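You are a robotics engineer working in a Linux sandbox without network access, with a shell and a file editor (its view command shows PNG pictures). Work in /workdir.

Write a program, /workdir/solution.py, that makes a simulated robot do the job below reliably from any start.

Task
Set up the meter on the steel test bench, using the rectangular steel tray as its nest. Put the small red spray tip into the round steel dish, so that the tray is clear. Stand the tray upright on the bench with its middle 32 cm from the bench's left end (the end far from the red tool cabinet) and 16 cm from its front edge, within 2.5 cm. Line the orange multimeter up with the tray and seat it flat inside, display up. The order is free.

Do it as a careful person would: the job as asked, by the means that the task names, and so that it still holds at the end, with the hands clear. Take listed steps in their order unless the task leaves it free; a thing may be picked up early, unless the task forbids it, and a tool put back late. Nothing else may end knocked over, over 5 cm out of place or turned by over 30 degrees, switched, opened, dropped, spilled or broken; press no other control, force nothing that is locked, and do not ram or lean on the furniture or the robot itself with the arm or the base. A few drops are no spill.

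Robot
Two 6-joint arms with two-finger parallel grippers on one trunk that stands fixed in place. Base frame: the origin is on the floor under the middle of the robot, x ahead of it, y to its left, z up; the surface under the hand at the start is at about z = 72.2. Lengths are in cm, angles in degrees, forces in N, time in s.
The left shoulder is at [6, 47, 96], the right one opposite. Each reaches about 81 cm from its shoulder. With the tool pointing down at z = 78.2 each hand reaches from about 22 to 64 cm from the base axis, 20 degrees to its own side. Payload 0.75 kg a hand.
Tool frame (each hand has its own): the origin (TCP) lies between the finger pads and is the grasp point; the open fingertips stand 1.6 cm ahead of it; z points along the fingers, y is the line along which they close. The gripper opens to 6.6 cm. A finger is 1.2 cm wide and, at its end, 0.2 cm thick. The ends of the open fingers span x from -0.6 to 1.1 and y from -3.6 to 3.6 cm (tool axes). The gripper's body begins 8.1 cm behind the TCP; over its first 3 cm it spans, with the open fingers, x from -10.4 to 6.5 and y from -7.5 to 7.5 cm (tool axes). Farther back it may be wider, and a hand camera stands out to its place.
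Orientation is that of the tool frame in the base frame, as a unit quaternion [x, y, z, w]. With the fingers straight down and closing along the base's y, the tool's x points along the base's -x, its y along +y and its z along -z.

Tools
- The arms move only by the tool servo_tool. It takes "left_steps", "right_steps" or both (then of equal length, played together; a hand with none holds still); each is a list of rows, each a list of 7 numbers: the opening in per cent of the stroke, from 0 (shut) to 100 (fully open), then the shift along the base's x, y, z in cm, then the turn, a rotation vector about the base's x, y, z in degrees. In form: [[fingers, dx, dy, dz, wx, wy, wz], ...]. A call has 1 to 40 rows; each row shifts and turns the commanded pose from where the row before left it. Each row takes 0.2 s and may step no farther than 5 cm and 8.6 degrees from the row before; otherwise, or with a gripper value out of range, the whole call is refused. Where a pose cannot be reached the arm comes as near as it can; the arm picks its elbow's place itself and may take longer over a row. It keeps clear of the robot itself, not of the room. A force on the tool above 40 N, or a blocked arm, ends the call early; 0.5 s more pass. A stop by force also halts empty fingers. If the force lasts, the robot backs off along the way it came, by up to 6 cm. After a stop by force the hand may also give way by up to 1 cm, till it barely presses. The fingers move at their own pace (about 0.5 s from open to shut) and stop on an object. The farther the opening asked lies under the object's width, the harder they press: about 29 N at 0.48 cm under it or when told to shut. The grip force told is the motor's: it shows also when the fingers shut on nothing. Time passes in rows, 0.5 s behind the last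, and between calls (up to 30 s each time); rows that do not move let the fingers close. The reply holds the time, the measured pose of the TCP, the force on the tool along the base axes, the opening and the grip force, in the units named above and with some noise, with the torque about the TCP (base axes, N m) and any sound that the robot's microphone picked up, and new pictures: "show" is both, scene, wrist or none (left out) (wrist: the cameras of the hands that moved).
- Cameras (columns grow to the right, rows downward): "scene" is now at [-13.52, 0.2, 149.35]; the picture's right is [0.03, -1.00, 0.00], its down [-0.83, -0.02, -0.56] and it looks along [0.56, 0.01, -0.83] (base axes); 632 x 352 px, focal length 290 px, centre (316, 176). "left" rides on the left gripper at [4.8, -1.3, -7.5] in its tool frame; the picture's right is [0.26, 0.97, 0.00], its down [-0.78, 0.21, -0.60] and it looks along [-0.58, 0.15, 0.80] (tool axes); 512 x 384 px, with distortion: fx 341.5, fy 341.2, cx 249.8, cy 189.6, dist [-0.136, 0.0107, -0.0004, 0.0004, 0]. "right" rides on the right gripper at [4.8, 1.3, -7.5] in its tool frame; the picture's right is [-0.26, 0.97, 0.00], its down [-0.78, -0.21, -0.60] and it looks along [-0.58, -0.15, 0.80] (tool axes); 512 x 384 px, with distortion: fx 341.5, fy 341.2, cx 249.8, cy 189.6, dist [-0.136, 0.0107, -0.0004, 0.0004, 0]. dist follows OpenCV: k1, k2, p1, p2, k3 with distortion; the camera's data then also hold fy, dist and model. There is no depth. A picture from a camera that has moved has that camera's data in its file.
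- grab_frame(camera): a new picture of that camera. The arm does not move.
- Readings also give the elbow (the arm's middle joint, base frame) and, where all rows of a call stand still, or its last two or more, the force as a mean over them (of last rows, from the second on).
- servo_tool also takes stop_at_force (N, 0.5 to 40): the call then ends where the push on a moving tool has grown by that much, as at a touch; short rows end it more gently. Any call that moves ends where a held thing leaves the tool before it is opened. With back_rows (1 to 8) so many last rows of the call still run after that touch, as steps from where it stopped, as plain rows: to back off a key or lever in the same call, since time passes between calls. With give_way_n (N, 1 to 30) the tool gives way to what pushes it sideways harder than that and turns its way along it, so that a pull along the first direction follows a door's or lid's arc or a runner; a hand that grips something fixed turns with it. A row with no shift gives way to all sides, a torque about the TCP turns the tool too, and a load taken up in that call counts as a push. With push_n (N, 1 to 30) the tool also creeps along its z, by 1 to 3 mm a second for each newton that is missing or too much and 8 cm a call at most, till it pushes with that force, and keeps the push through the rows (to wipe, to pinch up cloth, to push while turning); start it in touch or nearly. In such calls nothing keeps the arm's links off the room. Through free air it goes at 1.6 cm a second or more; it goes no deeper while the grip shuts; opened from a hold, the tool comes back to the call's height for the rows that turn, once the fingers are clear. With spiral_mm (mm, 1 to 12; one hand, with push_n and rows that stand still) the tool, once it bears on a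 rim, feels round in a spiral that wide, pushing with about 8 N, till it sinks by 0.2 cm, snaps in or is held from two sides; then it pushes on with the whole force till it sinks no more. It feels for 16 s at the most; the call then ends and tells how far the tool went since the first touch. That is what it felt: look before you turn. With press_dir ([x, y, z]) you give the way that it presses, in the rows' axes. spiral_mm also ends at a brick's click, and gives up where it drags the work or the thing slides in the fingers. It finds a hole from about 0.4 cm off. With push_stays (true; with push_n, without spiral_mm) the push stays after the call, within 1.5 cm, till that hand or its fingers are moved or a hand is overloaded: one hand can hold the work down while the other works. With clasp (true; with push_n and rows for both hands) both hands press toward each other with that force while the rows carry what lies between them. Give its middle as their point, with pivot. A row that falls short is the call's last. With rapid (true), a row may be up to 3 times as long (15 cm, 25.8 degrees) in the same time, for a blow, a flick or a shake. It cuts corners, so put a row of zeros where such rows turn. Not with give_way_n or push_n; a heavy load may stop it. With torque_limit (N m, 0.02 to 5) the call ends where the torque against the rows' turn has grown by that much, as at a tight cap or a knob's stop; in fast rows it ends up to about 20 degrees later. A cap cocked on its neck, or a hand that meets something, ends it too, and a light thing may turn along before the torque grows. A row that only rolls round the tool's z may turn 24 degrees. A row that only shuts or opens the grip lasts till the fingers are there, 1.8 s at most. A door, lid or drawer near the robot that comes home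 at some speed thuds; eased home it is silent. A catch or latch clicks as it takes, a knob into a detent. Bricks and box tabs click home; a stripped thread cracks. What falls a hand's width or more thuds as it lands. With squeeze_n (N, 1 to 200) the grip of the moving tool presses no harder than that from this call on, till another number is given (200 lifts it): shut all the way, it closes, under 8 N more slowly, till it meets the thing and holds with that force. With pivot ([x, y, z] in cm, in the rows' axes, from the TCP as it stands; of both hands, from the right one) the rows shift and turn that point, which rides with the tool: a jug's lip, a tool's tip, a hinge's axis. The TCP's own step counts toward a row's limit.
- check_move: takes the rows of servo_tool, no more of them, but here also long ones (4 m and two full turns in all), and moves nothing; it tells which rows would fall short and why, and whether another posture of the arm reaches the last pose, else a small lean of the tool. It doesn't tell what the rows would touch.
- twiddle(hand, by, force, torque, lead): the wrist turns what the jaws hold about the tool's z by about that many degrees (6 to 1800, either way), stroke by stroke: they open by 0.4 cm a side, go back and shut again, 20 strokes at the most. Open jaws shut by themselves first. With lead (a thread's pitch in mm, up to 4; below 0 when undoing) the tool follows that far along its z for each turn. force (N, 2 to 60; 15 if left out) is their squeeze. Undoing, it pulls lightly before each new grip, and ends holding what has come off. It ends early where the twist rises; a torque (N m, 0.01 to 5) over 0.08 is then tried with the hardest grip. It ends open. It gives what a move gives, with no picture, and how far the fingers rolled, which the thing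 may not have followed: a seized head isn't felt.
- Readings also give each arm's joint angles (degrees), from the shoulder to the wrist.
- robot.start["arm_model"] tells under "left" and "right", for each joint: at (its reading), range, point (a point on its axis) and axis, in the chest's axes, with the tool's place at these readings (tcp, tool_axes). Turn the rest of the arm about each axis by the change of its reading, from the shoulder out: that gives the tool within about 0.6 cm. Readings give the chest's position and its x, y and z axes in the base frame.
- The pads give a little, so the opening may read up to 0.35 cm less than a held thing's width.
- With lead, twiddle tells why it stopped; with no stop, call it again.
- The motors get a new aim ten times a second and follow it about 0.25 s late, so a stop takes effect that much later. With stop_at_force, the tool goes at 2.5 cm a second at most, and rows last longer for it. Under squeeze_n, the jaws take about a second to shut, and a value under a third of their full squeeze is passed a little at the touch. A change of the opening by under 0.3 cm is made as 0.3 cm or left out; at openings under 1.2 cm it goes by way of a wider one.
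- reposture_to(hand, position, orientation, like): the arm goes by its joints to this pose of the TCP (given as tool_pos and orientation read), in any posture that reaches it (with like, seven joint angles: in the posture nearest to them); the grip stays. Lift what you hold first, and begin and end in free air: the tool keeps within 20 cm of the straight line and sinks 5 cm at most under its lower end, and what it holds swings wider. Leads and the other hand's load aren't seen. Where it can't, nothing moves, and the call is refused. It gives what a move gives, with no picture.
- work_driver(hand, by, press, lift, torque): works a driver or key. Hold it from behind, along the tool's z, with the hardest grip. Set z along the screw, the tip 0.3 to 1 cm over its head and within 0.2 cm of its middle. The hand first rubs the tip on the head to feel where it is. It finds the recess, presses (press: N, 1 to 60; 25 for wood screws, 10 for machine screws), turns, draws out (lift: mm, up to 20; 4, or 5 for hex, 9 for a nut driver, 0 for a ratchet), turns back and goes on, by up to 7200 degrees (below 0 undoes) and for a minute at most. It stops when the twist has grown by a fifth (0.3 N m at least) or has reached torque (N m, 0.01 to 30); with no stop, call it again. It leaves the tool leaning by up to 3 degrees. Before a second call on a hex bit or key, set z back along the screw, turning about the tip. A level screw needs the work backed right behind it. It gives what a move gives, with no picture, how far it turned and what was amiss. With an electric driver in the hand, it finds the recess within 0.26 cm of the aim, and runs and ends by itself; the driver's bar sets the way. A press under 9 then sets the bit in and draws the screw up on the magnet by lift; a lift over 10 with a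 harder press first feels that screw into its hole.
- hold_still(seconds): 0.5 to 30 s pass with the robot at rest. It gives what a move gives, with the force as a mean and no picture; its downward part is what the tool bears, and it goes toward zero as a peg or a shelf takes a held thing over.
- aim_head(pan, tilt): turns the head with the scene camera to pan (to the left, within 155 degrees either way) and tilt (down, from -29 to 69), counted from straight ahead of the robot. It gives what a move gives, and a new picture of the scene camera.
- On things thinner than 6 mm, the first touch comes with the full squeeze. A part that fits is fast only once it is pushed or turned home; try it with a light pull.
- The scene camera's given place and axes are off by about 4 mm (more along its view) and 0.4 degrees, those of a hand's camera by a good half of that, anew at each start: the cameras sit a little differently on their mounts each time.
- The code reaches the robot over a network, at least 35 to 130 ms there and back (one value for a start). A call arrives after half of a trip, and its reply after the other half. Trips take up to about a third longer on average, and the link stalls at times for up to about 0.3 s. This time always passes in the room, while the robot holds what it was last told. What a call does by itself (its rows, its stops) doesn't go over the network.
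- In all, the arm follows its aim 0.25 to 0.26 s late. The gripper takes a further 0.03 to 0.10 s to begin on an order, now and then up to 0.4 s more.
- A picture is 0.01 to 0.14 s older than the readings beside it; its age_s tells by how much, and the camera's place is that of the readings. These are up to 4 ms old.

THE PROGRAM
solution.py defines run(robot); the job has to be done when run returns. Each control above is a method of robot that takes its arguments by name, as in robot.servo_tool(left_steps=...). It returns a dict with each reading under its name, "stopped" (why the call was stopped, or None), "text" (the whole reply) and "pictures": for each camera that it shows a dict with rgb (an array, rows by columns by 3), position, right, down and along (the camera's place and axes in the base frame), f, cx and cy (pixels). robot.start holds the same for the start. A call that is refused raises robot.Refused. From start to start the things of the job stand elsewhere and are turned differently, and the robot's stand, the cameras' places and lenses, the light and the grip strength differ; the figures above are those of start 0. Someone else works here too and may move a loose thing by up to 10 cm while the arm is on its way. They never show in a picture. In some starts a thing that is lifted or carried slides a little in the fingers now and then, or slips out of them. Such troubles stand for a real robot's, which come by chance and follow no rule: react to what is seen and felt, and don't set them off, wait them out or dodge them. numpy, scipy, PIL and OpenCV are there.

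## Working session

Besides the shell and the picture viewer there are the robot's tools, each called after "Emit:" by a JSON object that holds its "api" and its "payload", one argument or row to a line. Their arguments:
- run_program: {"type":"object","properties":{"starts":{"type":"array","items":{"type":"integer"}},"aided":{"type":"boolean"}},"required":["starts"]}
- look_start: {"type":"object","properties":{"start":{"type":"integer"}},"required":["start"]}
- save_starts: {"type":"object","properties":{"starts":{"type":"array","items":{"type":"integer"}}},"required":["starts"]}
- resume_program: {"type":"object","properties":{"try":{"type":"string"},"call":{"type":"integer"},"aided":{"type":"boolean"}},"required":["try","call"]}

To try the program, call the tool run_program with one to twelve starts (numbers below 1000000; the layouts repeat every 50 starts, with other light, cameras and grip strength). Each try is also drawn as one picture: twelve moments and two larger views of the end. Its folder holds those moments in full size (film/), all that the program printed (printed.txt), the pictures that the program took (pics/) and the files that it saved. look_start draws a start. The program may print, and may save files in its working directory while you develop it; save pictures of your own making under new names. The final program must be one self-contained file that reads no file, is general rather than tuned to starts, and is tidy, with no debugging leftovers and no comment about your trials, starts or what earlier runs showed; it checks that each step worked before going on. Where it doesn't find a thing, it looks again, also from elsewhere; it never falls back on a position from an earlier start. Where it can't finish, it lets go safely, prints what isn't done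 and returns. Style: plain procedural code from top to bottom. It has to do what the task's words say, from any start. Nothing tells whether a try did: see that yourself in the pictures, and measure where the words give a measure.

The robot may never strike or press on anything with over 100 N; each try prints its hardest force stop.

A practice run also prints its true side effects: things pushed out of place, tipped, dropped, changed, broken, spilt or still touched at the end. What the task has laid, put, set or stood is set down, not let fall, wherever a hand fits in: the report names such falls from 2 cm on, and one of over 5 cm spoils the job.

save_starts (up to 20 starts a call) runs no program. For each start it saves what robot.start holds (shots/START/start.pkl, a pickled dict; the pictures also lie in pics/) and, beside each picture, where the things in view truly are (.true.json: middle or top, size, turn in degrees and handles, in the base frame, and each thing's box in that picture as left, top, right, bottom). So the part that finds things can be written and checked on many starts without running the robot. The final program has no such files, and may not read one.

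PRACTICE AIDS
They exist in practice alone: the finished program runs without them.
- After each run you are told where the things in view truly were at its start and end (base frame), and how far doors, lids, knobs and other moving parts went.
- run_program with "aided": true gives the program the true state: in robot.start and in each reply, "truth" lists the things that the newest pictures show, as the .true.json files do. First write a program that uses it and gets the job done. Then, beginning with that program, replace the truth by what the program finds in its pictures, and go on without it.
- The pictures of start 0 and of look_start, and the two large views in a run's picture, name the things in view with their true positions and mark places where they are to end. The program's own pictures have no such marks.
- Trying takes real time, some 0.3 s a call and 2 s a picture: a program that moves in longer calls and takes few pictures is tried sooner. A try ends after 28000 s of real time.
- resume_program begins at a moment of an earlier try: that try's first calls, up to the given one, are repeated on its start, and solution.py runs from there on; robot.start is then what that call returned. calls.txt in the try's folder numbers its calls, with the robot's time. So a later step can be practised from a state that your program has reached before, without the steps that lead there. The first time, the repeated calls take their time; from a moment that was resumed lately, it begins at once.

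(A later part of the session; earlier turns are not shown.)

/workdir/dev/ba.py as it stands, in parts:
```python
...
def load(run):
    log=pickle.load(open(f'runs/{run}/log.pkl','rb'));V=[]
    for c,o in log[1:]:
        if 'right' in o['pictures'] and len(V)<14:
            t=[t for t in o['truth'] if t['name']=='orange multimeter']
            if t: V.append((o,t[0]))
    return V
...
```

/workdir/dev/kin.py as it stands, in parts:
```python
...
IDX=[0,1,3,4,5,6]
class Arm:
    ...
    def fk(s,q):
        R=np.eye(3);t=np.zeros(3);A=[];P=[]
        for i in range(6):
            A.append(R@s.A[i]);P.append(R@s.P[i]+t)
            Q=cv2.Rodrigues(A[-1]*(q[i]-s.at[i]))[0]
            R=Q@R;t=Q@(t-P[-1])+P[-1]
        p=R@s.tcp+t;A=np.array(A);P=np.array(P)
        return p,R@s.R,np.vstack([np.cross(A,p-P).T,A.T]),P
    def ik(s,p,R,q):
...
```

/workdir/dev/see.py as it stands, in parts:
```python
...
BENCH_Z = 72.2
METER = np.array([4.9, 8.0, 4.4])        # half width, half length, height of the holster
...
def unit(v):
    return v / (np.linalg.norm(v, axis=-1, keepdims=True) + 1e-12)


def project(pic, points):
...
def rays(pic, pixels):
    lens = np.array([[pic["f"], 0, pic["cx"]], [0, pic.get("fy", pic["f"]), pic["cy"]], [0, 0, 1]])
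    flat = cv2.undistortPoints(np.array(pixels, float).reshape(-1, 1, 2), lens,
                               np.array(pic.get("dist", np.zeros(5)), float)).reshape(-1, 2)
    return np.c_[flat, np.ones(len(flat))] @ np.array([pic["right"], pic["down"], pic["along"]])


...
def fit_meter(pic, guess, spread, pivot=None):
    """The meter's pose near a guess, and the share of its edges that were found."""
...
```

```bash
cd /workdir; cat > dev/fitk.py <<'E'
import sys; sys.path.insert(0,'dev')
from kin import *
from scipy.optimize import least_squares
np.set_printoptions(precision=2,suppress=True,linewidth=200)
for run in ['005_start1','005_start16']:
  log=pickle.load(open(f'runs/{run}/log.pkl','rb'))
  for h in ['left','right']:
    arm=Arm(log[0][1]['arm_model'][h]); E=[];Js=[];W=[]
    for c,o in log[52:124]:
        q=np.radians(np.array(o[h+'_joint angles'])[IDX])
        qc,e=arm.ik(*c[h],q); J=arm.fk(q)[2].copy(); J[:3]/=100
        E.append(q-qc);Js.append(J);W.append(np.r_[o[h+'_mean force'],o[h+'_torque']])
    E=np.array(E);Js=np.array(Js);W=np.array(W);E-=E.mean(0);W-=W.mean(0)
    def res(z):
        tau=E*z[:6];lam=np.r_[[0]*3,[z[6]**2]*3]
        w=np.linalg.solve(Js@Js.transpose(0,2,1)+np.diag(lam),(Js@tau[...,None]))[...,0]
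        return ((w-W)*np.r_[1,1,1,15,15,15]).ravel()
    s=least_squares(res,[60,200,200,10,30,10,1]);print(run,h,s.x,s.fun.reshape(-1,6).std(0))
E
python3 dev/fitk.py
```

```text
005_start1 left [253.84 112.29 462.03 375.95 342.34 195.34   2.69] [2.78 1.82 2.82 1.42 2.98 1.47]
005_start1 right [200.16 112.6  490.98 158.03 290.96  70.66   2.19] [3.42 2.6  2.85 1.67 2.11 1.04]
005_start16 left [201.83 110.76 398.67 143.1  364.1   77.64   2.  ] [3.12 1.73 2.54 1.3  2.73 1.39]
005_start16 right [145.99 120.29 539.2  201.13 430.99 112.38   2.61] [2.61 1.94 2.55 1.52 1.65 0.83]
```

```bash
cd /workdir; python3 - <<'E'
import sys; sys.path.insert(0,'dev')
from see import *
import pickle
np.set_printoptions(precision=2,suppress=True,linewidth=200)
for h in('left','right'):
    ims=[cv2.imread(f'shots/{i}/pics/000_{h}.png').astype(np.float32) for i in range(30)]
    ims=np.array([i/np.median(i[200:380,:60]) for i in ims])
    m=np.median(ims,0); cv2.imwrite(f'viz/f_{h}.png',cv2.resize(np.clip(m*70,0,255).astype(np.uint8),None,fx=1.8,fy=1.8,interpolation=cv2.INTER_CUBIC))
cv2.imwrite('viz/a.png',np.hstack([cv2.imread('viz/f_left.png'),cv2.imread('viz/f_right.png')]))
im=cv2.imread('runs/005_start1/pics/182_right.png')[120:330,220:400];im2=cv2.imread('runs/005_start1/pics/180_right.png')[130:340,235:415]
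cv2.imwrite('viz/b.png',cv2.resize(np.hstack([im,im2]),None,fx=4,fy=4,interpolation=cv2.INTER_CUBIC))
E
```

```text
(no output)
```

View /workdir/viz/a.png

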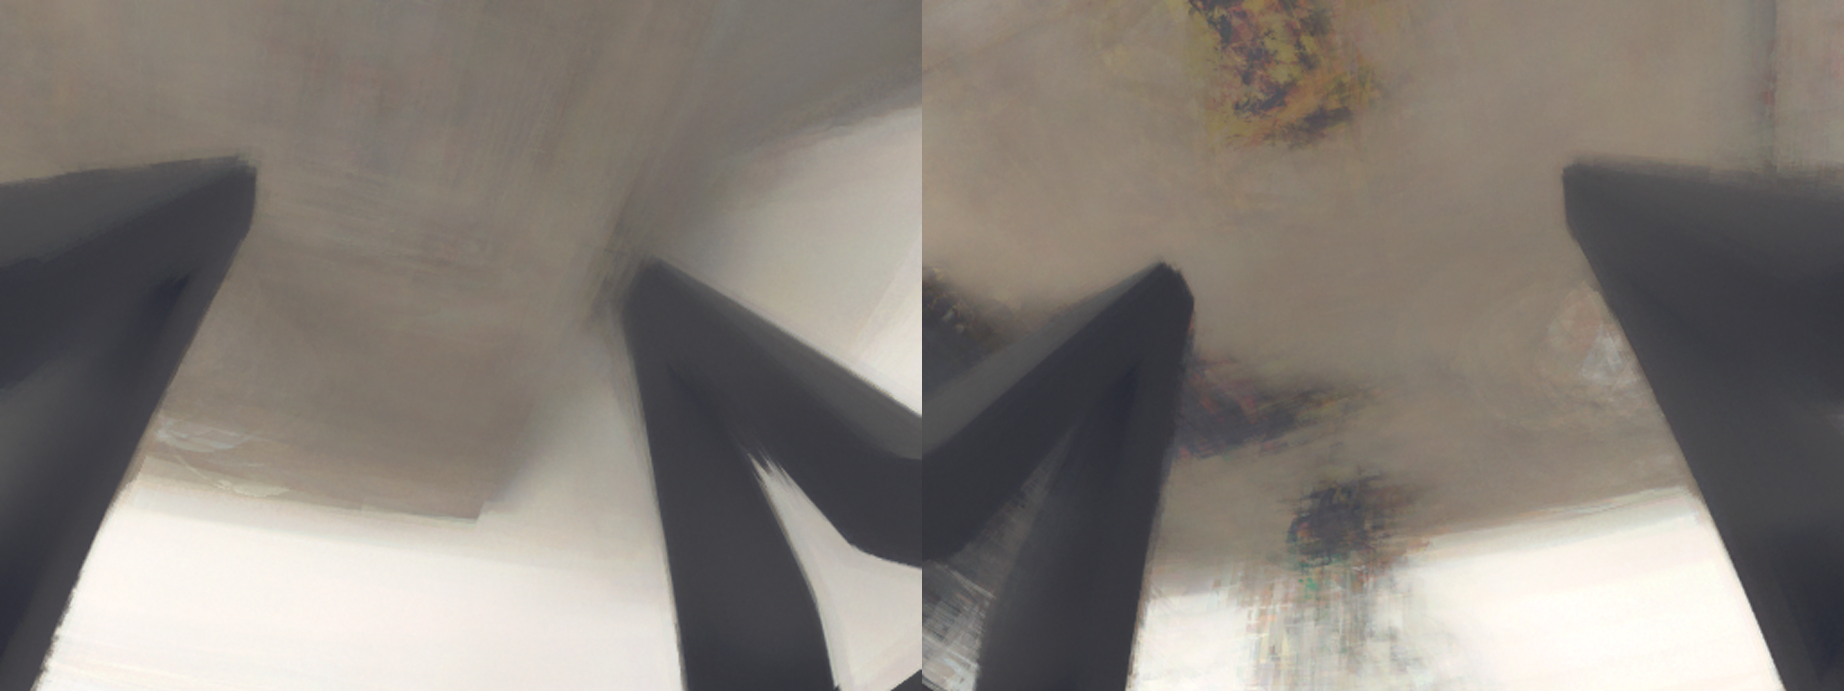

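View /workdir/viz/b.png

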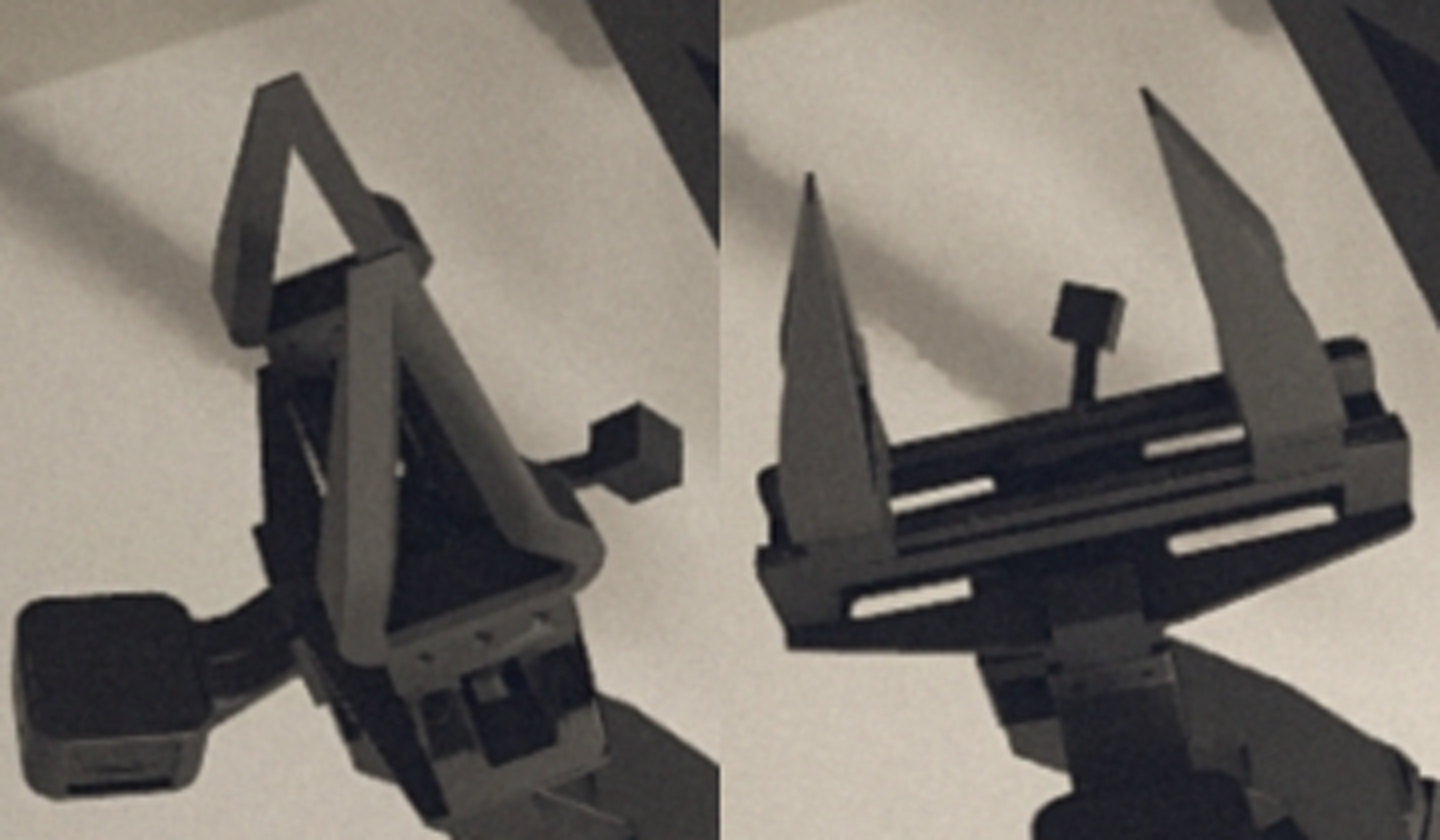

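```bash
cd /workdir; python3 - <<'E'
import sys; sys.path.insert(0,'dev')
from see import *
import pickle
np.set_printoptions(precision=2,suppress=True,linewidth=200)
s=pickle.load(open('shots/0/start.pkl','rb'))
for h,pts in(('left',[(-1,[(255,158),(253,213),(150,440),(45,680)]),(1,[(648,255),(622,300),(652,480),(680,690)])]),('right',[(-1,[(1168-922,261),(1193-922,303),(1160-922,490),(1132-922,690)]),(1,[(1565-922,160),(1566-922,222),(1690-922,480),(1783-922,690)])])):
    p=s['pictures'][h];R=Rot.from_quat(s[h+'_orientation']).as_matrix();C=(p['position']-s[h+'_tool_pos'])@R
    print(h,C,np.array([p['right'],p['down'],p['along']])@R)
    for sg,uv in pts:
        d=rays(p,(np.array(uv)+.5)/1.8-.5)@R
        for y in(3.3,3.45): print(sg,y,(C+d*((sg*y-C[1])/d[:,1:2])).round(2).tolist())
E
```

```text
left [ 4.7  -1.21 -7.43] [[ 0.26  0.97  0.  ]
 [-0.77  0.21 -0.6 ]
 [-0.58  0.15  0.8 ]]
-1 3.3 [[0.81, -3.3, 1.62], [-0.26, -3.3, 1.85], [-1.05, -3.3, -2.61], [-1.23, -3.3, -5.42]]
-1 3.45 [[0.53, -3.45, 2.27], [-0.61, -3.45, 2.52], [-1.46, -3.45, -2.27], [-1.66, -3.45, -5.28]]
1 3.3 [[0.77, 3.3, 1.72], [-0.26, 3.3, 1.84], [-1.06, 3.3, -1.7], [-1.7, 3.3, -4.46]]
1 3.45 [[0.64, 3.45, 2.02], [-0.42, 3.45, 2.14], [-1.25, 3.45, -1.51], [-1.91, 3.45, -4.36]]
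right [ 4.81  1.29 -7.5 ] [[-0.26  0.97  0.  ]
 [-0.77 -0.2  -0.6 ]
 [-0.58 -0.16  0.8 ]]
-1 3.3 [[0.87, -3.3, 1.39], [-0.08, -3.3, 1.51], [-0.9, -3.3, -2.04], [-1.51, -3.3, -4.6]]
-1 3.45 [[0.75, -3.45, 1.68], [-0.24, -3.45, 1.8], [-1.09, -3.45, -1.86], [-1.72, -3.45, -4.51]]
1 3.3 [[0.88, 3.3, 1.55], [-0.39, 3.3, 1.92], [-0.83, 3.3, -3.37], [-0.87, 3.3, -5.66]]
1 3.45 [[0.58, 3.45, 2.22], [-0.78, 3.45, 2.62], [-1.25, 3.45, -3.06], [-1.3, 3.45, -5.53]]
```

```bash
cd /workdir; cat > dev/act.py <<'E'

HANDS = ("left", "right")
UP = np.array([0.0, 0.0, 1.0])
JOINTS = [0, 1, 3, 4, 5, 6]
FRICTION = np.radians([0.1, 0.8, 0.38, 0.0, 0.15, 0.0])
ERROR_SPREAD = np.r_[1.0, 0.7, 0.7, 2.2, 2.2, 2.5, [0.2] * 3, [0.35] * 3, [0.7] * 3]


def spin(vector):
    return cv2.Rodrigues(np.array(vector, float))[0]


def spin_of(matrix):
    return Rot.from_matrix(matrix).as_rotvec()


def heading(degrees):
    return np.array([np.cos(np.radians(degrees)), np.sin(np.radians(degrees)), 0.0])


def aim(toward, lean, roll=0.0):
    """Tool axes with the fingers leaning from straight down toward a heading."""
    n, lean = heading(toward), np.radians(lean)
    z = n * np.sin(lean) - UP * np.cos(lean)
    x = -n * np.cos(lean) - UP * np.sin(lean)
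    return np.c_[x, np.cross(z, x), z] @ spin(UP * np.radians(roll))


def new_arm(start, hand):
    model = start["arm_model"][hand]
    chest, axes = np.array(start["chest position"]), np.array(start["chest axes"])
    return {"at": np.radians(model["at"])[JOINTS], "range": np.radians(model["range"])[JOINTS],
            "points": chest + np.array(model["point"])[JOINTS] @ axes,
            "axes": unit(np.array(model["axis"])[JOINTS] @ axes),
            "tcp": chest + np.array(model["tcp"]) @ axes,
            "tool": Rot.from_matrix((np.array(model["tool_axes"]) @ axes).T).as_matrix(),
            "command": (np.array(start[hand + "_tool_pos"]), Rot.from_quat(start[hand + "_orientation"]).as_matrix()),
            "error": np.zeros(15), "doubt": np.diag(ERROR_SPREAD ** 2),
            "slack": np.zeros(6), "bias": np.zeros(6), "grip": 100.0}


def forward(arm, q):
    """Tool place, tool axes, Jacobian and joint places at these joint angles."""
    turn, shift, axes, points = np.eye(3), np.zeros(3), [], []
    for axis, point, angle in zip(arm["axes"], arm["points"], q - arm["at"]):
        axes.append(turn @ axis)
        points.append(turn @ point + shift)
        step = spin(axes[-1] * angle)
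        turn, shift = step @ turn, step @ (shift - points[-1]) + points[-1]
    p, axes, points = turn @ arm["tcp"] + shift, np.array(axes), np.array(points)
    return p, turn @ arm["tool"], np.vstack([np.cross(axes, p - points).T, axes.T]), points


def inverse(arm, p, tool, q):
    """Joint angles near q for a pose, and how far they miss it."""
    scale = np.r_[1, 1, 1, 20, 20, 20]
    for _ in range(40):
        at, axes, jac, _ = forward(arm, q)
        miss = np.r_[p - at, spin_of(tool @ axes.T)] * scale
        if np.linalg.norm(miss) < 0.005:
            break
        jac = jac * scale[:, None]
        step = np.linalg.solve(jac.T @ jac + 0.5 * np.eye(6), jac.T @ miss)
        q = np.clip(q + step * min(1, 0.3 / np.abs(step).max()), *arm["range"].T)
    return q, np.linalg.norm(miss)


def error_map(arm, q):
    """How the unknown offsets of an arm shift and turn its camera's idea of the tool (cm, degrees)."""
    _, tool, jac, _ = forward(arm, q)
    m = np.zeros((6, 15))
    m[:, :6] = jac * np.r_[[np.pi / 180] * 3, 1, 1, 1][:, None]
    m[:3, 6:9], m[3:, 9:12], m[:3, 12:] = tool, tool, np.eye(3)
    return m


def tool_error(arm, q):
    e = error_map(arm, q) @ (arm["error"] * np.r_[[1] * 6, [0] * 6, [1] * 3])
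    return e[:3], spin(np.radians(e[3:]))


def take(job, reply):
    """Notes a reply's readings, corrected by what is known of each arm's offsets."""
    job["reply"] = reply
    for hand in HANDS:
        arm = job[hand]
        arm["read"] = (np.array(reply[hand + "_tool_pos"]), Rot.from_quat(reply[hand + "_orientation"]).as_matrix())
        arm["q"] = np.radians(reply[hand + "_joint angles"])[JOINTS]
        shift, turn = tool_error(arm, arm["q"])
        arm["p"], arm["R"] = arm["read"][0] + shift, turn @ arm["read"][1]
        arm["width"] = reply[hand + "_gripper_width"]
        arm["force"] = np.array(reply[hand + "_force"])
    LOG.append(dict(reply=reply, arms={h: {k: copy.deepcopy(job[h][k]) for k in ("command", "error", "p", "R", "q", "slack", "bias")} for h in HANDS}))  # DEV


def between(a, b, t):
    return a[0] + t * (b[0] - a[0]), spin(t * spin_of(b[1] @ a[1].T)) @ a[1]


def row_count(a, b, step):
    return int(max(1, np.ceil(np.linalg.norm(b[0] - a[0]) / step),
                   np.ceil(np.degrees(np.linalg.norm(spin_of(b[1] @ a[1].T))) / min(6.5, 3 * step))))


def play(job, commands, show="none", rest=1, **options):
    """Sends lists of commanded poses, one list a hand."""
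    rows = {hand: [] for hand in commands}
    for poses in zip(*commands.values()):
        last = {hand: job[hand]["command"] for hand in commands}
        n = 1
        for hand, pose in zip(commands, poses):
            n = max(n, int(np.ceil(np.linalg.norm(pose[0] - last[hand][0]) / 4.8)),
                    int(np.ceil(np.degrees(np.linalg.norm(spin_of(pose[1] @ last[hand][1].T))) / 8.4)))
        for hand, pose in zip(commands, poses):
            row = np.r_[pose[0] - last[hand][0], np.degrees(spin_of(pose[1] @ last[hand][1].T))] / n
            rows[hand] += [[job[hand]["grip"], *row.tolist()]] * n
            job[hand]["command"] = pose
    for hand in rows:
        rows[hand] += [[job[hand]["grip"], 0, 0, 0, 0, 0, 0]] * rest
    total = len(rows[hand])
    for first in range(0, total, 40):
        reply = job["robot"].servo_tool(show=show if first + 40 >= total else "none", **options,
                                        **{hand + "_steps": r[first:first + 40] for hand, r in rows.items()})
        take(job, reply)
        if reply["stopped"]:
            print("STOP", reply["stopped"])
            for hand in commands:
                job[hand]["command"] = job[hand]["read"]
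            return False
    return True


def move(job, ways, step=3.5, show="none", rest=1, learn=True, **options):
    """Takes each hand through its list of poses, leading the joints by their friction."""
    starts = {hand: [(job[hand]["p"], job[hand]["R"])] + way[:-1] for hand, way in ways.items()}
    legs = len(next(iter(ways.values())))
    counts = [max(row_count(starts[hand][k], ways[hand][k], step) for hand in ways) for k in range(legs)]
    commands = {}
    for hand, way in ways.items():
        arm, commands[hand] = job[hand], []
        q = arm["q"]
        for a, b, n in zip(starts[hand], way, counts):
            for k in range(n):
                p, tool = between(a, b, (k + 1) / n)
                before = q
                for _ in range(2):
                    shift, turn = tool_error(arm, q)
                    q, _ = inverse(arm, p - shift, turn.T @ tool, q)
                arm["slack"] = np.clip(arm["slack"] + (q - before) / np.radians(0.2), -1, 1)
                lead = forward(arm, q)[2] @ (FRICTION * arm["slack"] + arm.get("load", 0)) + arm["bias"]
                commands[hand].append((p - shift + lead[:3], spin(lead[3:]) @ turn.T @ tool))
    done = play(job, commands, show, rest, **options)
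    for hand, way in ways.items():
        arm = job[hand]
        arm["goal"] = way[-1]
        arm["miss"] = np.r_[way[-1][0] - arm["p"], spin_of(way[-1][1] @ arm["R"].T)]
        if done and learn:
            arm["bias"] = np.clip(arm["bias"] + 0.8 * arm["miss"], -np.r_[1.5, 1.5, 2.5, [0.07] * 3], np.r_[1.5, 1.5, 2.5, [0.07] * 3])
    return done


def settle(job, hands, within=0.15, tries=3):
    for _ in range(tries):
        off = [hand for hand in hands if np.linalg.norm(job[hand]["miss"][:3]) > within]
        if off:
            move(job, {hand: [job[hand]["goal"]] for hand in off})


def finger_mask(pic, arm):
    """1 where the hand's own fingers leave the picture free."""
    free = np.ones(pic["rgb"].shape[:2], np.float32)
    section = np.array([[-0.55, 0, 2.0], [1.0, 0, 1.9], [1.0, 0.4, 1.9], [-0.55, 0.4, 2.0],
                        [-1.9, 0, -3.8], [3.3, 0, -3.8], [3.3, 2.6, -3.8], [-1.9, 2.6, -3.8]])
    rays_ = np.array([a + t * (b - a) for a, b in zip(section[:4], section[4:]) for t in np.linspace(0, 1.3, 9)])
    for side in (-1, 1):
        points = (rays_ + [0, arm["width"] / 2 - 0.12, 0]) * [1, side, 1]
        hull = cv2.convexHull(project(pic, arm["read"][0] + points @ arm["read"][1].T).astype(np.int32))
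        cv2.fillConvexPoly(free, hull, 0)
    return free


def hand_picture(job, hand, pic):
    """A hand camera's picture with its place corrected by the arm's known offsets."""
    arm = job[hand]
    e = error_map(arm, arm["q"]) @ arm["error"]
    turn, tcp = spin(np.radians(e[3:])), arm["read"][0]
    fixed = dict(pic, free=finger_mask(pic, arm), position=tcp + e[:3] + turn @ (pic["position"] - tcp), pivot=tcp + e[:3])
    fixed.update({name: turn @ pic[name] for name in ("right", "down", "along")})
    return fixed


def calibrate(job, hand, pic, seen, known, doubt=(0.12, 0.12, 0.1, 0.3, 0.3, 0.4)):
    """Updates an arm's offsets from where its camera saw a thing whose place is known."""
    arm = job[hand]
    turn = spin(UP * np.radians(known[3] - seen[3]))
    miss = np.r_[known[:3] + turn @ (pic["pivot"] - seen[:3]) - pic["pivot"],
                 np.degrees(spin_of(turn @ spin(np.radians([seen[4], seen[5], 0])).T))]
    m = error_map(arm, arm["q"])
    gain = arm["doubt"] @ m.T @ np.linalg.inv(m @ arm["doubt"] @ m.T + np.diag(np.square(doubt)))
    arm["error"] = arm["error"] + gain @ miss
    arm["doubt"] = (np.eye(15) - gain @ m) @ arm["doubt"]
    take(job, job["reply"])
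    return miss
E
cat > dev/devhead.py <<'E'
import copy, pickle  # DEV
LOG = []  # DEV
np.set_printoptions(precision=2, suppress=True, linewidth=220)  # DEV
E
cat > dev/ex4.py <<'E'

def truth(job,name='orange multimeter'):
    for e in LOG[::-1]:
        for t in e['reply'].get('truth',[]):
            if t['name']==name: return t
def tpose(job,name='orange multimeter'):
    t=truth(job,name); return np.array([*t['centre'][:2],BENCH_Z,t['yaw'],0,0])
TIP=np.array([-0.35,0,1.7])
def clasp_pose(m,hand,lean,z,gap,along=0.0):
    yaw=m[3]
    n=heading(yaw); want=-1 if hand=='left' else 1
    if n[1]*want<0: yaw+=180; n=-n
    R=aim(yaw,lean)
    return (m[:3]-n*(METER[0]+gap)+UP*z+along*heading(m[3]+90)-R@TIP,R)
def status(job,tag):
    t=truth(job)
    print(tag,'meter',t['centre'],t['yaw'],t['tilt'],'t',job['reply']['time'])
    for h in HANDS:
        a=job[h]; qc,_=inverse(arm=a,p=a['command'][0],tool=a['command'][1],q=a['q'])
        print('    ',h,'tip',a['p']+a['R']@TIP,'cmd-read',a['command'][0]-a['read'][0],'dq',np.degrees(qc-a['q']),'F',a['force'])
def look(job,h):
    pic=hand_picture(job,h,job['reply']['pictures'][h]); g=tpose(job)
    v,q=fit_meter(pic,g,[1.2,1.2,.8,3,2.5,2.5],pic['pivot'])
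    print('look',h,'q',round(q,2),calibrate(job,h,pic,v,g) if q>.55 else None)
def run(robot):
    job={'robot':robot}
    for h in HANDS: job[h]=new_arm(robot.start,h)
    take(job,robot.start)
    try: test(job)
    finally: pickle.dump(LOG,open('log.pkl','wb'))
def test(job):
    robot=job['robot']
    take(job,robot.aim_head(pan=0,tilt=57))
    for zc in (2.2,3.0,3.7):
        m=tpose(job)
        for lean,z,gap in ((20,16,7),(38,9,6)):
            move(job,{h:[clasp_pose(m,h,lean,z,gap)] for h in HANDS},show='wrist')
            for h in HANDS: look(job,h)
        m=tpose(job)
        move(job,{h:[clasp_pose(m,h,38,zc+1.5,1.5)] for h in HANDS}); print([job[h]['miss'] for h in HANDS])
        move(job,{h:[clasp_pose(m,h,38,zc,1.0)] for h in HANDS},step=1); print([job[h]['miss'] for h in HANDS])
        settle(job,HANDS); print([job[h]['miss'] for h in HANDS])
        for gap in (0.3,-0.4,-1.0,-1.6):
            move(job,{h:[clasp_pose(m,h,38,zc,gap)] for h in HANDS},step=1,learn=False,show='both' if gap in(-0.4,-1.6) else 'scene'); status(job,f'zc {zc} gap {gap}')
        for dz in (1,2,4,2,0):
            move(job,{h:[clasp_pose(m,h,38,zc+dz,-1.6)] for h in HANDS},step=1,learn=False,show='both' if dz==4 else 'scene'); status(job,f'lift {dz}')
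        m=tpose(job)
        move(job,{h:[clasp_pose(m,h,38,zc,2),clasp_pose(m,h,38,zc+6,3)] for h in HANDS},step=1.5,learn=False,show='scene'); status(job,'open')
E
cat dev/see.py dev/devhead.py dev/act.py dev/ex4.py > solution.py
```

```text
(no output)
```

Emit:
{"api": "run_program", "payload": {
  "starts": [25],
  "aided": true
}}

```text
start 25: the program ran to its end; ended at 67 s after 44 calls; force stops 2, the hardest at 41 N; side effects: none; picture: runs/007_start25/film.png
truly, at the start (base frame, cm): red spray tip middle [37.0, 26.1, 74.0], turned -90.0 degrees; parts dish top [58.3, 9.9, 73.6], turned 7.0 degrees; steel drip tray middle [37.0, 26.1, 73.9], turned -90.0 degrees; the steel test bench top [42.0, 15.0, 72.2], turned -90.0 degrees; orange multimeter middle [30.4, -5.3, 75.0], turned 84.0 degrees; drip tray top [37.0, 26.1, 72.6], turned -90.0 degrees; steel parts dish middle [58.3, 9.9, 74.3], turned 7.0 degrees; black spray gun middle [50.3, -19.5, 73.8], turned -80.0 degrees; black filter housing middle [67.0, -14.2, 76.6], turned -90.0 degrees; brass hose union middle [41.0, -35.2, 73.7], turned -110.0 degrees; brass hose nipple middle [27.0, -36.2, 73.9], turned -50.0 degrees
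truly, at the end (base frame, cm): red spray tip middle [37.0, 26.1, 74.0], turned -90.0 degrees; parts dish top [58.3, 9.9, 73.6], turned 7.0 degrees; steel drip tray middle [37.0, 26.1, 73.9], turned -90.0 degrees; the steel test bench top [42.0, 15.0, 72.2], turned -90.0 degrees; orange multimeter middle [30.4, -13.2, 75.0], turned 92.0 degrees; drip tray top [37.0, 26.1, 72.6], turned -90.0 degrees; brass hose nipple middle [27.0, -36.2, 73.9], turned -50.0 degrees; brass hose union middle [41.0, -35.2, 73.7], turned -110.0 degrees; black spray gun middle [50.3, -19.5, 73.8], turned -80.0 degrees; steel parts dish middle [58.3, 9.9, 74.3], turned 7.0 degrees; black filter housing middle [67.0, -14.2, 76.6], turned -90.0 degrees; motor shaft middle [32.8, -59.4, 83.5], turned to 0.0 degrees (shut 0.0, open 360.0)
truly, parts that move: motor shaft turns from 0 (shut) to 360 (open) degrees: 0 at the start, 0 to 0 on the way, 0 at the end
5.4
     left tip [31.14 -3.46 74.85] cmd-read [-0.38 -1.11  0.6 ] dq [ 0.75  0.22 -1.27  1.04  0.49  0.4 ] F [-11.6  26.8   8.5]
     right tip [ 31.17 -13.37  75.16] cmd-read [-0.17  1.16  0.22] dq [ 1.29  0.44 -1.1   1.45  0.35 -0.44] F [ -8.2 -22.5   6.7]
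zc 3.7 gap -1.6 meter [30.8, -8.2, 75.0] 90.0 0 t 56.6
     left tip [31.45 -3.42 74.29] cmd-read [-0.67 -1.73  1.14] dq [ 1.27 -0.02 -1.6   2.3   0.49 -0.19] F [-11.5  34.9   8.6]
     right tip [ 31.54 -13.36  75.13] cmd-read [-0.4   1.9   0.72] dq [ 2.07  0.06 -1.48  1.57  0.73  0.57] F [ -5.4 -28.5  10.3]
lift 1 meter [30.8, -8.1, 75.2] 90.0 2 t 58.3
     left tip [31.29 -3.32 74.35] cmd-read [-0.24 -2.22  3.63] dq [ 1.28 -2.83 -1.15  2.34  0.16 -0.42] F [  3.6  13.1 -10. ]
     right tip [ 31.35 -13.19  75.61] cmd-read [-0.04  1.95  1.96] dq [ 1.77 -1.78 -1.18  1.4   0.88  0.42] F [  1.4 -20.7 -10.2]
lift 2 meter [30.8, -8.0, 75.4] 90.0 5 t 59.9
     left tip [31.38 -3.28 75.  ] cmd-read [-0.33 -2.23  3.98] dq [ 1.38 -3.33 -0.94  2.65  0.09 -0.62] F [  2.9  14.8 -13.1]
     right tip [ 31.35 -13.08  76.64] cmd-read [-0.05  1.84  1.94] dq [ 1.67 -1.76 -0.94  2.05  0.76 -0.44] F [  0.5 -20.2  -9.8]
lift 4 meter [30.7, -8.9, 75.0] 90.0 0 t 62.0
     left tip [30.87 -5.08 79.22] cmd-read [ 0.14 -0.47  1.81] dq [-0.02 -1.75 -0.11  0.55  0.24 -0.27] F [ 2.8 -2.6 -6.9]
     right tip [ 30.97 -11.6   79.71] cmd-read [0.29 0.37 0.91] dq [ 0.07 -1.03 -0.26  0.46  0.11 -0.61] F [ 1.9  1.8 -7.7]
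lift 2 meter [30.7, -8.9, 75.0] 90.0 0 t 63.2
     left tip [30.78 -5.15 77.88] cmd-read [-0.13  0.36 -0.84] dq [-0.08  0.65  0.62  1.31 -0.49 -0.97] F [ 3.2 -2.   5. ]
     right tip [ 30.89 -11.54  78.02] cmd-read [ 0.01 -0.11 -0.67] dq [ 0.07  1.02 -0.15  0.94 -0.33 -1.11] F [-2.5 -1.7  4.9]
STOP stopped in row 4 (right hand): the force on the tool passed its limit at 41 N (the readings are from after the stop); the commanded pose is now the measured one
lift 0 meter [30.8, -8.9, 75.0] 90.0 0 t 64.7
     left tip [30.98 -5.47 77.69] cmd-read [0. 0. 0.] dq [ 0.   -0.01  0.01 -0.07 -0.    0.03] F [ 1.8 -3.3  0. ]
     right tip [ 31.23 -11.11  77.85] cmd-read [0. 0. 0.] dq [-0.01  0.04 -0.15 -0.34  0.    0.26] F [-2.5 -1.5  0.2]
open meter [30.4, -13.2, 75.0] 92.0 0 t 67.4
     left tip [30.85 -1.07 81.55] cmd-read [0.03 0.01 0.99] dq [-0.01 -1.37  0.53  0.02 -0.16  0.56] F [  7.3 -11.3  -9.6]
     right tip [ 30.9  -16.95  81.75] cmd-read [0.04 0.07 0.5 ] dq [ 0.04 -0.72 -0.12 -0.93  0.26  1.9 ] F [ 8.4  7.6 -9.2]
```

```bash
cd /workdir; cat runs/007_start25/printed.txt | head -100; ls runs/007_start25/pics | grep png | tr '\n' ' '
```

```text
look left q 0.84 [-0.29 -0.11 -0.07  1.64 -4.56 -5.45]
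look right q 0.9 [-0.09 -0.32  0.36  0.58  0.01 -1.96]
look left q 0.76 [ 0.21  0.17  0.03  0.39 -0.23 -0.05]
look right q 0.81 [-0.19  0.05 -0.16 -0.42  0.32  0.05]
[array([-0.01, -0.26,  0.06, -0.  , -0.  ,  0.01]), array([-0.  ,  0.08,  0.01,  0.  ,  0.  ,  0.  ])]
[array([ 0.11, -0.1 ,  0.02,  0.  ,  0.  , -0.  ]), array([-0.01,  0.03,  0.04,  0.  ,  0.  , -0.  ])]
[array([-0.09,  0.03,  0.06,  0.  ,  0.  , -0.  ]), array([-0.01,  0.03,  0.04,  0.  ,  0.  , -0.  ])]
zc 2.2 gap 0.3 meter [30.4, -5.3, 75.0] 84.0 0 t 11.9
     left tip [30.92 -0.15 74.41] cmd-read [ 0.32 -0.6  -0.04] dq [ 0.47  0.59 -1.52 -1.77 -0.9   1.93] F [-7.3 10.7  6.2]
     right tip [ 29.95 -10.51  74.47] cmd-read [ 0.22  0.41 -1.02] dq [ 1.07  1.97 -0.74  6.89 -0.95 -6.3 ] F [-5.5 -8.4  5.8]
zc 2.2 gap -0.4 meter [30.4, -5.2, 75.0] 84.0 0 t 12.9
     left tip [31.13 -0.31 73.95] cmd-read [ 0.06 -1.13  0.4 ] dq [ 1.01  0.39 -1.9  -1.73 -0.76  2.59] F [-7.7 18.7  6.5]
     right tip [ 30.06 -10.4   73.95] cmd-read [ 0.18  0.98 -0.53] dq [ 1.5   1.62 -1.08  7.13 -0.65 -5.83] F [ -6.4 -14.3   5.9]
zc 2.2 gap -1.0 meter [30.4, -5.2, 75.0] 84.0 0 t 14.2
     left tip [31.43 -0.33 73.59] cmd-read [-0.31 -1.69  0.76] dq [ 1.55  0.23 -2.1  -0.35 -0.43  1.99] F [-8.4 25.5  8.4]
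     right tip [ 30.17 -10.41  73.54] cmd-read [ 0.14  1.57 -0.14] dq [ 1.92  1.41 -1.57  7.09 -0.46 -5.23] F [ -8.1 -23.8   8.8]
zc 2.2 gap -1.6 meter [30.4, -5.2, 75.0] 84.0 0 t 15.4
     left tip [31.69 -0.36 73.21] cmd-read [-0.69 -2.25  1.14] dq [ 2.17 -0.03 -2.33  0.22 -0.52  2.3 ] F [-10.1  34.   10.6]
     right tip [ 30.28 -10.41  73.22] cmd-read [0.13 2.23 0.37] dq [ 2.41  1.06 -2.16  7.17 -0.19 -4.97] F [-11.  -31.9   9.7]
lift 1 meter [30.4, -5.1, 75.0] 84.0 0 t 16.9
     left tip [31.58 -0.28 73.21] cmd-read [-0.25 -2.74  3.61] dq [ 2.17 -2.86 -1.85 -0.02 -0.44  2.25] F [ 0.3 19.  -9.1]
     right tip [ 30.16 -10.33  73.5 ] cmd-read [0.5  2.54 2.16] dq [ 2.31 -1.57 -1.52  7.42 -0.6  -5.2 ] F [  0.  -19.8 -11.8]
lift 2 meter [30.5, -4.9, 75.2] 84.0 2 t 18.5
     left tip [31.66 -0.11 73.77] cmd-read [-0.38 -2.84  4.01] dq [ 2.27 -3.33 -1.57  0.6  -0.6   1.8 ] F [  8.1  12.5 -11.8]
     right tip [ 30.34 -10.13  74.58] cmd-read [0.32 2.33 2.08] dq [ 2.31 -1.65 -1.25  7.   -0.67 -4.72] F [  2.6 -14.7 -12.8]
lift 4 meter [30.5, -4.8, 75.5] 84.0 6 t 20.6
     left tip [31.73  0.   75.44] cmd-read [-0.69 -2.64  4.05] dq [ 2.48 -3.61 -1.33  0.12 -0.46  2.61] F [ 13.8   7.1 -17.1]
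     right tip [30.51 -9.98 76.88] cmd-read [0.12 2.16 1.79] dq [ 2.31 -1.26 -0.9   7.95 -1.1  -5.82] F [  6.9 -13.5  -7.9]
lift 2 meter [30.8, -5.0, 75.0] 83.0 0 t 22.0
     left tip [32.48 -0.22 75.76] cmd-read [-1.03 -2.82  2.06] dq [ 2.97 -0.92 -2.17  1.35 -1.    2.24] F [-1.  31.5  5.4]
     right tip [ 30.68 -10.2   75.05] cmd-read [-0.36  2.01  0.39] dq [ 2.61  0.72 -1.36  7.32 -0.35 -5.1 ] F [ -1.5 -26.5   8. ]
lift 0 meter [30.8, -5.1, 75.0] 84.0 0 t 23.5
     left tip [32.08 -0.28 73.24] cmd-read [-0.97 -2.33  1.09] dq [ 2.57 -0.03 -2.14  0.17 -0.72  2.85] F [-1.9 29.3 11.4]
     right tip [ 30.44 -10.31  73.15] cmd-read [-0.13  2.11  0.28] dq [ 2.21  1.11 -1.87  6.69  0.44 -4.48] F [ -4.2 -26.7   8.7]
open meter [30.8, -5.1, 75.0] 84.0 0 t 25.7
     left tip [31.52  2.75 79.98] cmd-read [ 0.46 -0.5   1.43] dq [ 0.27 -1.57 -0.35 -0.7  -0.86  0.77] F [ 6.8 -7.9 -8.1]
     right tip [ 29.92 -12.95  80.22] cmd-read [0.41 0.26 0.08] dq [ 0.64 -0.    0.21  4.99 -1.77 -4.58] F [ 8.   6.7 -8.5]
look left q 0.81 [-0.13  0.01  0.02  0.11 -0.13  0.25]
look right q 0.84 [ 0.13 -0.02 -0.    0.23  0.01  0.12]
look left q 0.75 [ 0.   -0.31 -0.27 -0.43  0.01 -0.05]
look right q 0.82 [ 0.04  0.05 -0.04 -0.1   0.12  0.25]
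[array([ 0.13, -0.24,  0.14, -0.  ,  0.  , -0.  ]), array([-0.04,  0.18,  0.03,  0.  ,  0.  ,  0.  ])]
[array([-0.02, -0.08, -0.08, -0.  , -0.  ,  0.  ]), array([-0.06,  0.03,  0.07, -0.  ,  0.  , -0.  ])]
[array([-0.02, -0.08, -0.08, -0.  , -0.  ,  0.  ]), array([-0.06,  0.03,  0.07, -0.  ,  0.  , -0.  ])]
zc 3.0 gap 0.3 meter [30.8, -5.1, 75.0] 84.0 0 t 32.4
     left tip [31.41 -0.01 75.19] cmd-read [ 0.32 -0.54 -0.04] dq [ 0.54  0.57 -1.35 -1.46 -1.02  2.  ] F [-9.2 11.6  6.1]
     right tip [ 30.24 -10.29  75.21] cmd-read [ 0.32  0.41 -0.96] dq [ 0.94  1.87 -0.97  5.73 -1.3  -4.96] F [-7.  -7.8  5.8]
zc 3.0 gap -0.4 meter [30.8, -4.9, 75.0] 84.0 0 t 33.5
     left tip [31.55 -0.3  74.84] cmd-read [ 0.11 -0.94  0.29] dq [ 0.89  0.38 -1.61 -1.33 -0.92  2.27] F [-9.2 16.5  6.9]
     right tip [ 30.39 -10.09  74.84] cmd-read [ 0.24  0.9  -0.61] dq [ 1.36  1.64 -1.23  5.84 -1.06 -4.69] F [ -7.5 -14.6   7.2]
zc 3.0 gap -1.0 meter [30.8, -4.9, 75.0] 84.0 0 t 34.7
     left tip [31.78 -0.28 74.39] cmd-read [-0.19 -1.54  0.73] dq [ 1.54  0.12 -1.9  -1.07 -0.84  2.9 ] F [-7.4 23.   7.3]
     right tip [ 30.56 -10.09  74.37] cmd-read [ 0.14  1.47 -0.16] dq [ 1.77  1.36 -1.62  6.48 -0.63 -4.79] F [ -8.  -20.7   7. ]
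zc 3.0 gap -1.6 meter [30.9, -4.8, 75.0] 84.0 0 t 36.0
     left tip [32.09 -0.27 74.01] cmd-read [-0.56 -2.15  1.14] dq [ 2.07  0.02 -2.21  0.15 -0.61  2.45] F [-7.3 27.8  8.6]
     right tip [ 30.69 -10.03  74.  ] cmd-read [0.03 2.08 0.3 ] dq [ 2.26  1.   -1.93  6.68 -0.43 -4.46] F [ -8.8 -30.1  10.7]
lift 1 meter [30.9, -4.8, 75.0] 84.0 0 t 37.5
     left tip [32.04 -0.19 74.09] cmd-read [-0.25 -2.61  3.51] dq [ 2.07 -2.84 -1.78  0.18 -0.53  2.06] F [-0.4 19.4 -9.9]
     right tip [30.53 -9.92 74.44] cmd-read [0.51 2.34 2.03] dq [ 2.05 -1.35 -1.44  7.2  -0.54 -5.06] F [  0.6 -17.6 -11.9]
lift 2 meter [30.9, -4.7, 75.0] 84.0 0 t 39.1
     left tip [32.23 -0.16 74.93] cmd-read [-0.45 -2.63  3.67] dq [ 2.17 -2.98 -1.65  0.54 -0.25  2.17] F [ 10.8  11.1 -13.2]
     right tip [30.63 -9.89 75.14] cmd-read [0.4  2.29 2.33] dq [ 2.05 -1.9  -1.22  6.41 -0.57 -4.31] F [  3.  -14.7 -13.5]
lift 4 meter [30.8, -5.2, 75.0] 84.0 0 t 40.9
     left tip [31.16 -1.72 78.57] cmd-read [ 0.51 -1.01  1.99] dq [ 0.47 -1.49 -1.26 -0.93 -0.52  1.09] F [-1.   0.6 -7.9]
     right tip [30.42 -8.4  78.81] cmd-read [0.59 0.82 0.72] dq [ 0.65 -0.22 -0.59  5.08 -1.31 -4.92] F [-0.1 -0.7 -7.5]
lift 2 meter [30.9, -5.1, 75.0] 85.0 0 t 42.2
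     left tip [31.33 -1.96 77.67] cmd-read [ 0.08 -0.3  -0.73] dq [ 0.47  1.15 -0.9  -0.79 -1.04  0.83] F [-3.4  8.6 12.1]
     right tip [30.58 -8.17 77.76] cmd-read [ 0.21  0.22 -1.46] dq [ 0.63  2.57 -0.73  5.93 -1.35 -5.98] F [ -9.2 -13.5  18.4]
STOP stopped in row 4 (right hand): the force on the tool passed its limit at 40 N (the readings are from after the stop); the commanded pose is now the measured one
lift 0 meter [31.2, -5.0, 75.0] 85.0 0 t 43.5
     left tip [31.71 -2.14 77.71] cmd-read [0. 0. 0.] dq [ 0.   -0.01 -0.05 -0.12  0.02  0.12] F [1.3 0.3 0.7]
     right tip [31.03 -7.94 77.81] cmd-read [0. 0. 0.] dq [-0.07  0.11 -0.1  -0.1   0.04  0.02] F [-1.   0.7  0.4]
open meter [30.8, -8.3, 75.0] 90.0 0 t 46.2
     left tip [32.27  2.31 81.22] cmd-read [0.08 0.04 0.99] dq [-0.24 -1.3   0.42  0.38  0.29 -0.55] F [ 5.7 -7.8 -8.6]
     right tip [ 30.74 -12.55  80.57] cmd-read [ 0.1  -0.02  0.56] dq [-0.29 -0.85  0.16 -0.05  0.39 -0.05] F [  6.4   8.2 -10.3]
look left q 0.84 [ 0.04  0.08  0.01  0.14  0.03 -0.28]
look right q 0.87 [-0.02 -0.02  0.04  0.15 -0.05 -0.28]
look left q 0.75 [ 0.09  0.14  0.05  0.32 -0.16 -0.13]
look right q 0.8 [-0.01  0.06 -0.03 -0.11  0.06 -0.1 ]
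[array([ 0.11, -0.23,  0.08,  0.  ,  0.  ,  0.  ]), array([ 0.02,  0.15,  0.04,  0.  , -0.  ,  0.  ])]
[array([-0.04, -0.09,  0.02,  0.  ,  0.  , -0.  ]), array([ 0.01, -0.02,  0.02, -0.  , -0.  ,  0.  ])]
[array([-0.04, -0.09,  0.02,  0.  ,  0.  , -0.  ]), array([ 0.01, -0.02,  0.02, -0.  , -0.  ,  0.  ])]
zc 3.7 gap 0.3 meter [30.8, -8.3, 75.0] 90.0 0 t 53.1
     left tip [30.84 -3.08 75.89] cmd-read [-0.   -0.21 -0.4 ] dq [ 0.01  0.84 -0.65  0.75  0.18 -0.55] F [-6.6 11.3  6.2]
     right tip [ 30.91 -13.62  75.9 ] cmd-read [ 0.08  0.13 -0.48] dq [ 0.13  1.   -0.54  0.69 -0.15 -1.04] F [-6.4 -7.8  5.3]
zc 3.7 gap -0.4 meter [30.8, -8.2, 75.0] 90.0 0 t 54.1
     left tip [30.91 -3.4  75.42] cmd-read [-0.15 -0.58  0.05] dq [ 0.22  0.57 -0.96  0.88  0.42 -0.21] F [-8.6 17.9  6.7]
     right tip [ 31.03 -13.35  75.58] cmd-read [-0.04  0.55 -0.18] dq [ 0.59  0.79 -0.72  0.98  0.11 -0.81] F [ -7.8 -14.4   6.1]
zc 3.7 gap -1.0 meter [30.8, -8.2, 75.0] 90.0 0 t 55.4
     left tip [31.14 -3.46 74.85] cmd-read [-0.38 -1.11  0.6 ] dq [ 0.75  0.22 -1.27  1.04  0.49  0.4 ] F [-11.6  26.8   8.5]
     right tip [ 31.17 -13.37  75.16] cmd-read [-0.17  1.16  0.22] dq [ 1.29  0.44 -1.1   1.45  0.35 -0.44] F [ -8.2 -22.5   6.7]
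zc 3.7 gap -1.6 meter [30.8, -8.2, 75.0] 90.0 0 t 56.6
     left tip [31.45 -3.42 74.29] cmd-read [-0.67 -1.73  1.14] dq [ 1.27 -0.02 -1.6   2.3   0.49 -0.19] F [-11.5  34.9   8.6]
     right tip [ 31.54 -13.36  75.13] cmd-read [-0.4   1.9   0.72] dq [ 2.07  0.06 -1.48  1.57  0.73  0.57] F [ -5.4 -28.5  10.3]
lift 1 meter [30.8, -8.1, 75.2] 90.0 2 t 58.3
     left tip [31.29 -3.32 74.35] cmd-read [-0.24 -2.22  3.63] dq [ 1.28 -2.83 -1.15  2.34  0.16 -0.42] F [  3.6  13.1 -10. ]
     right tip [ 31.35 -13.19  75.61] cmd-read [-0.04  1.95  1.96] dq [ 1.77 -1.78 -1.18  1.4   0.88  0.42] F [  1.4 -20.7 -10.2]
lift 2 meter [30.8, -8.0, 75.4] 90.0 5 t 59.9
     left tip [31.38 -3.28 75.  ] cmd-read [-0.33 -2.23  3.98] dq [ 1.38 -3.33 -0.94  2.65  0.09 -0.62] F [  2.9  14.8 -13.1]
     right tip [ 31.35 -13.08  76.64] cmd-read [-0.05  1.84  1.94] dq [ 1.67 -1.76 -0.94  2.05  0.76 -0.44] F [  0.5 -20.2  -9.8]
000_left.png 000_right.png 000_scene.png 001_scene.png 002_left.png 002_right.png 003_left.png 003_right.png 008_scene.png 009_left.png 009_right.png 009_scene.png 010_scene.png 011_left.png 011_right.png 011_scene.png 012_scene.png 013_scene.png 014_left.png 014_right.png 014_scene.png 015_scene.png 016_scene.png 017_scene.png 018_left.png 018_right.png 019_left.png 019_right.png 023_scene.png 024_left.png 024_right.png 024_scene.png 025_scene.png 026_left.png 026_right.png 026_scene.png 027_scene.png 028_scene.png 029_left.png 029_right.png 029_scene.png 030_scene.png 031_scene.png 032_scene.png 033_left.png 033_right.png 034_left.png 034_right.png 038_scene.png 039_left.png 039_right.png 039_scene.png 040_scene.png 041_left.png 041_right.png 041_scene.png 042_scene.png 043_scene.png 044_left.png 044_right.png 044_scene.png 045_scene.png 046_scene.png 047_scene.png 
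```

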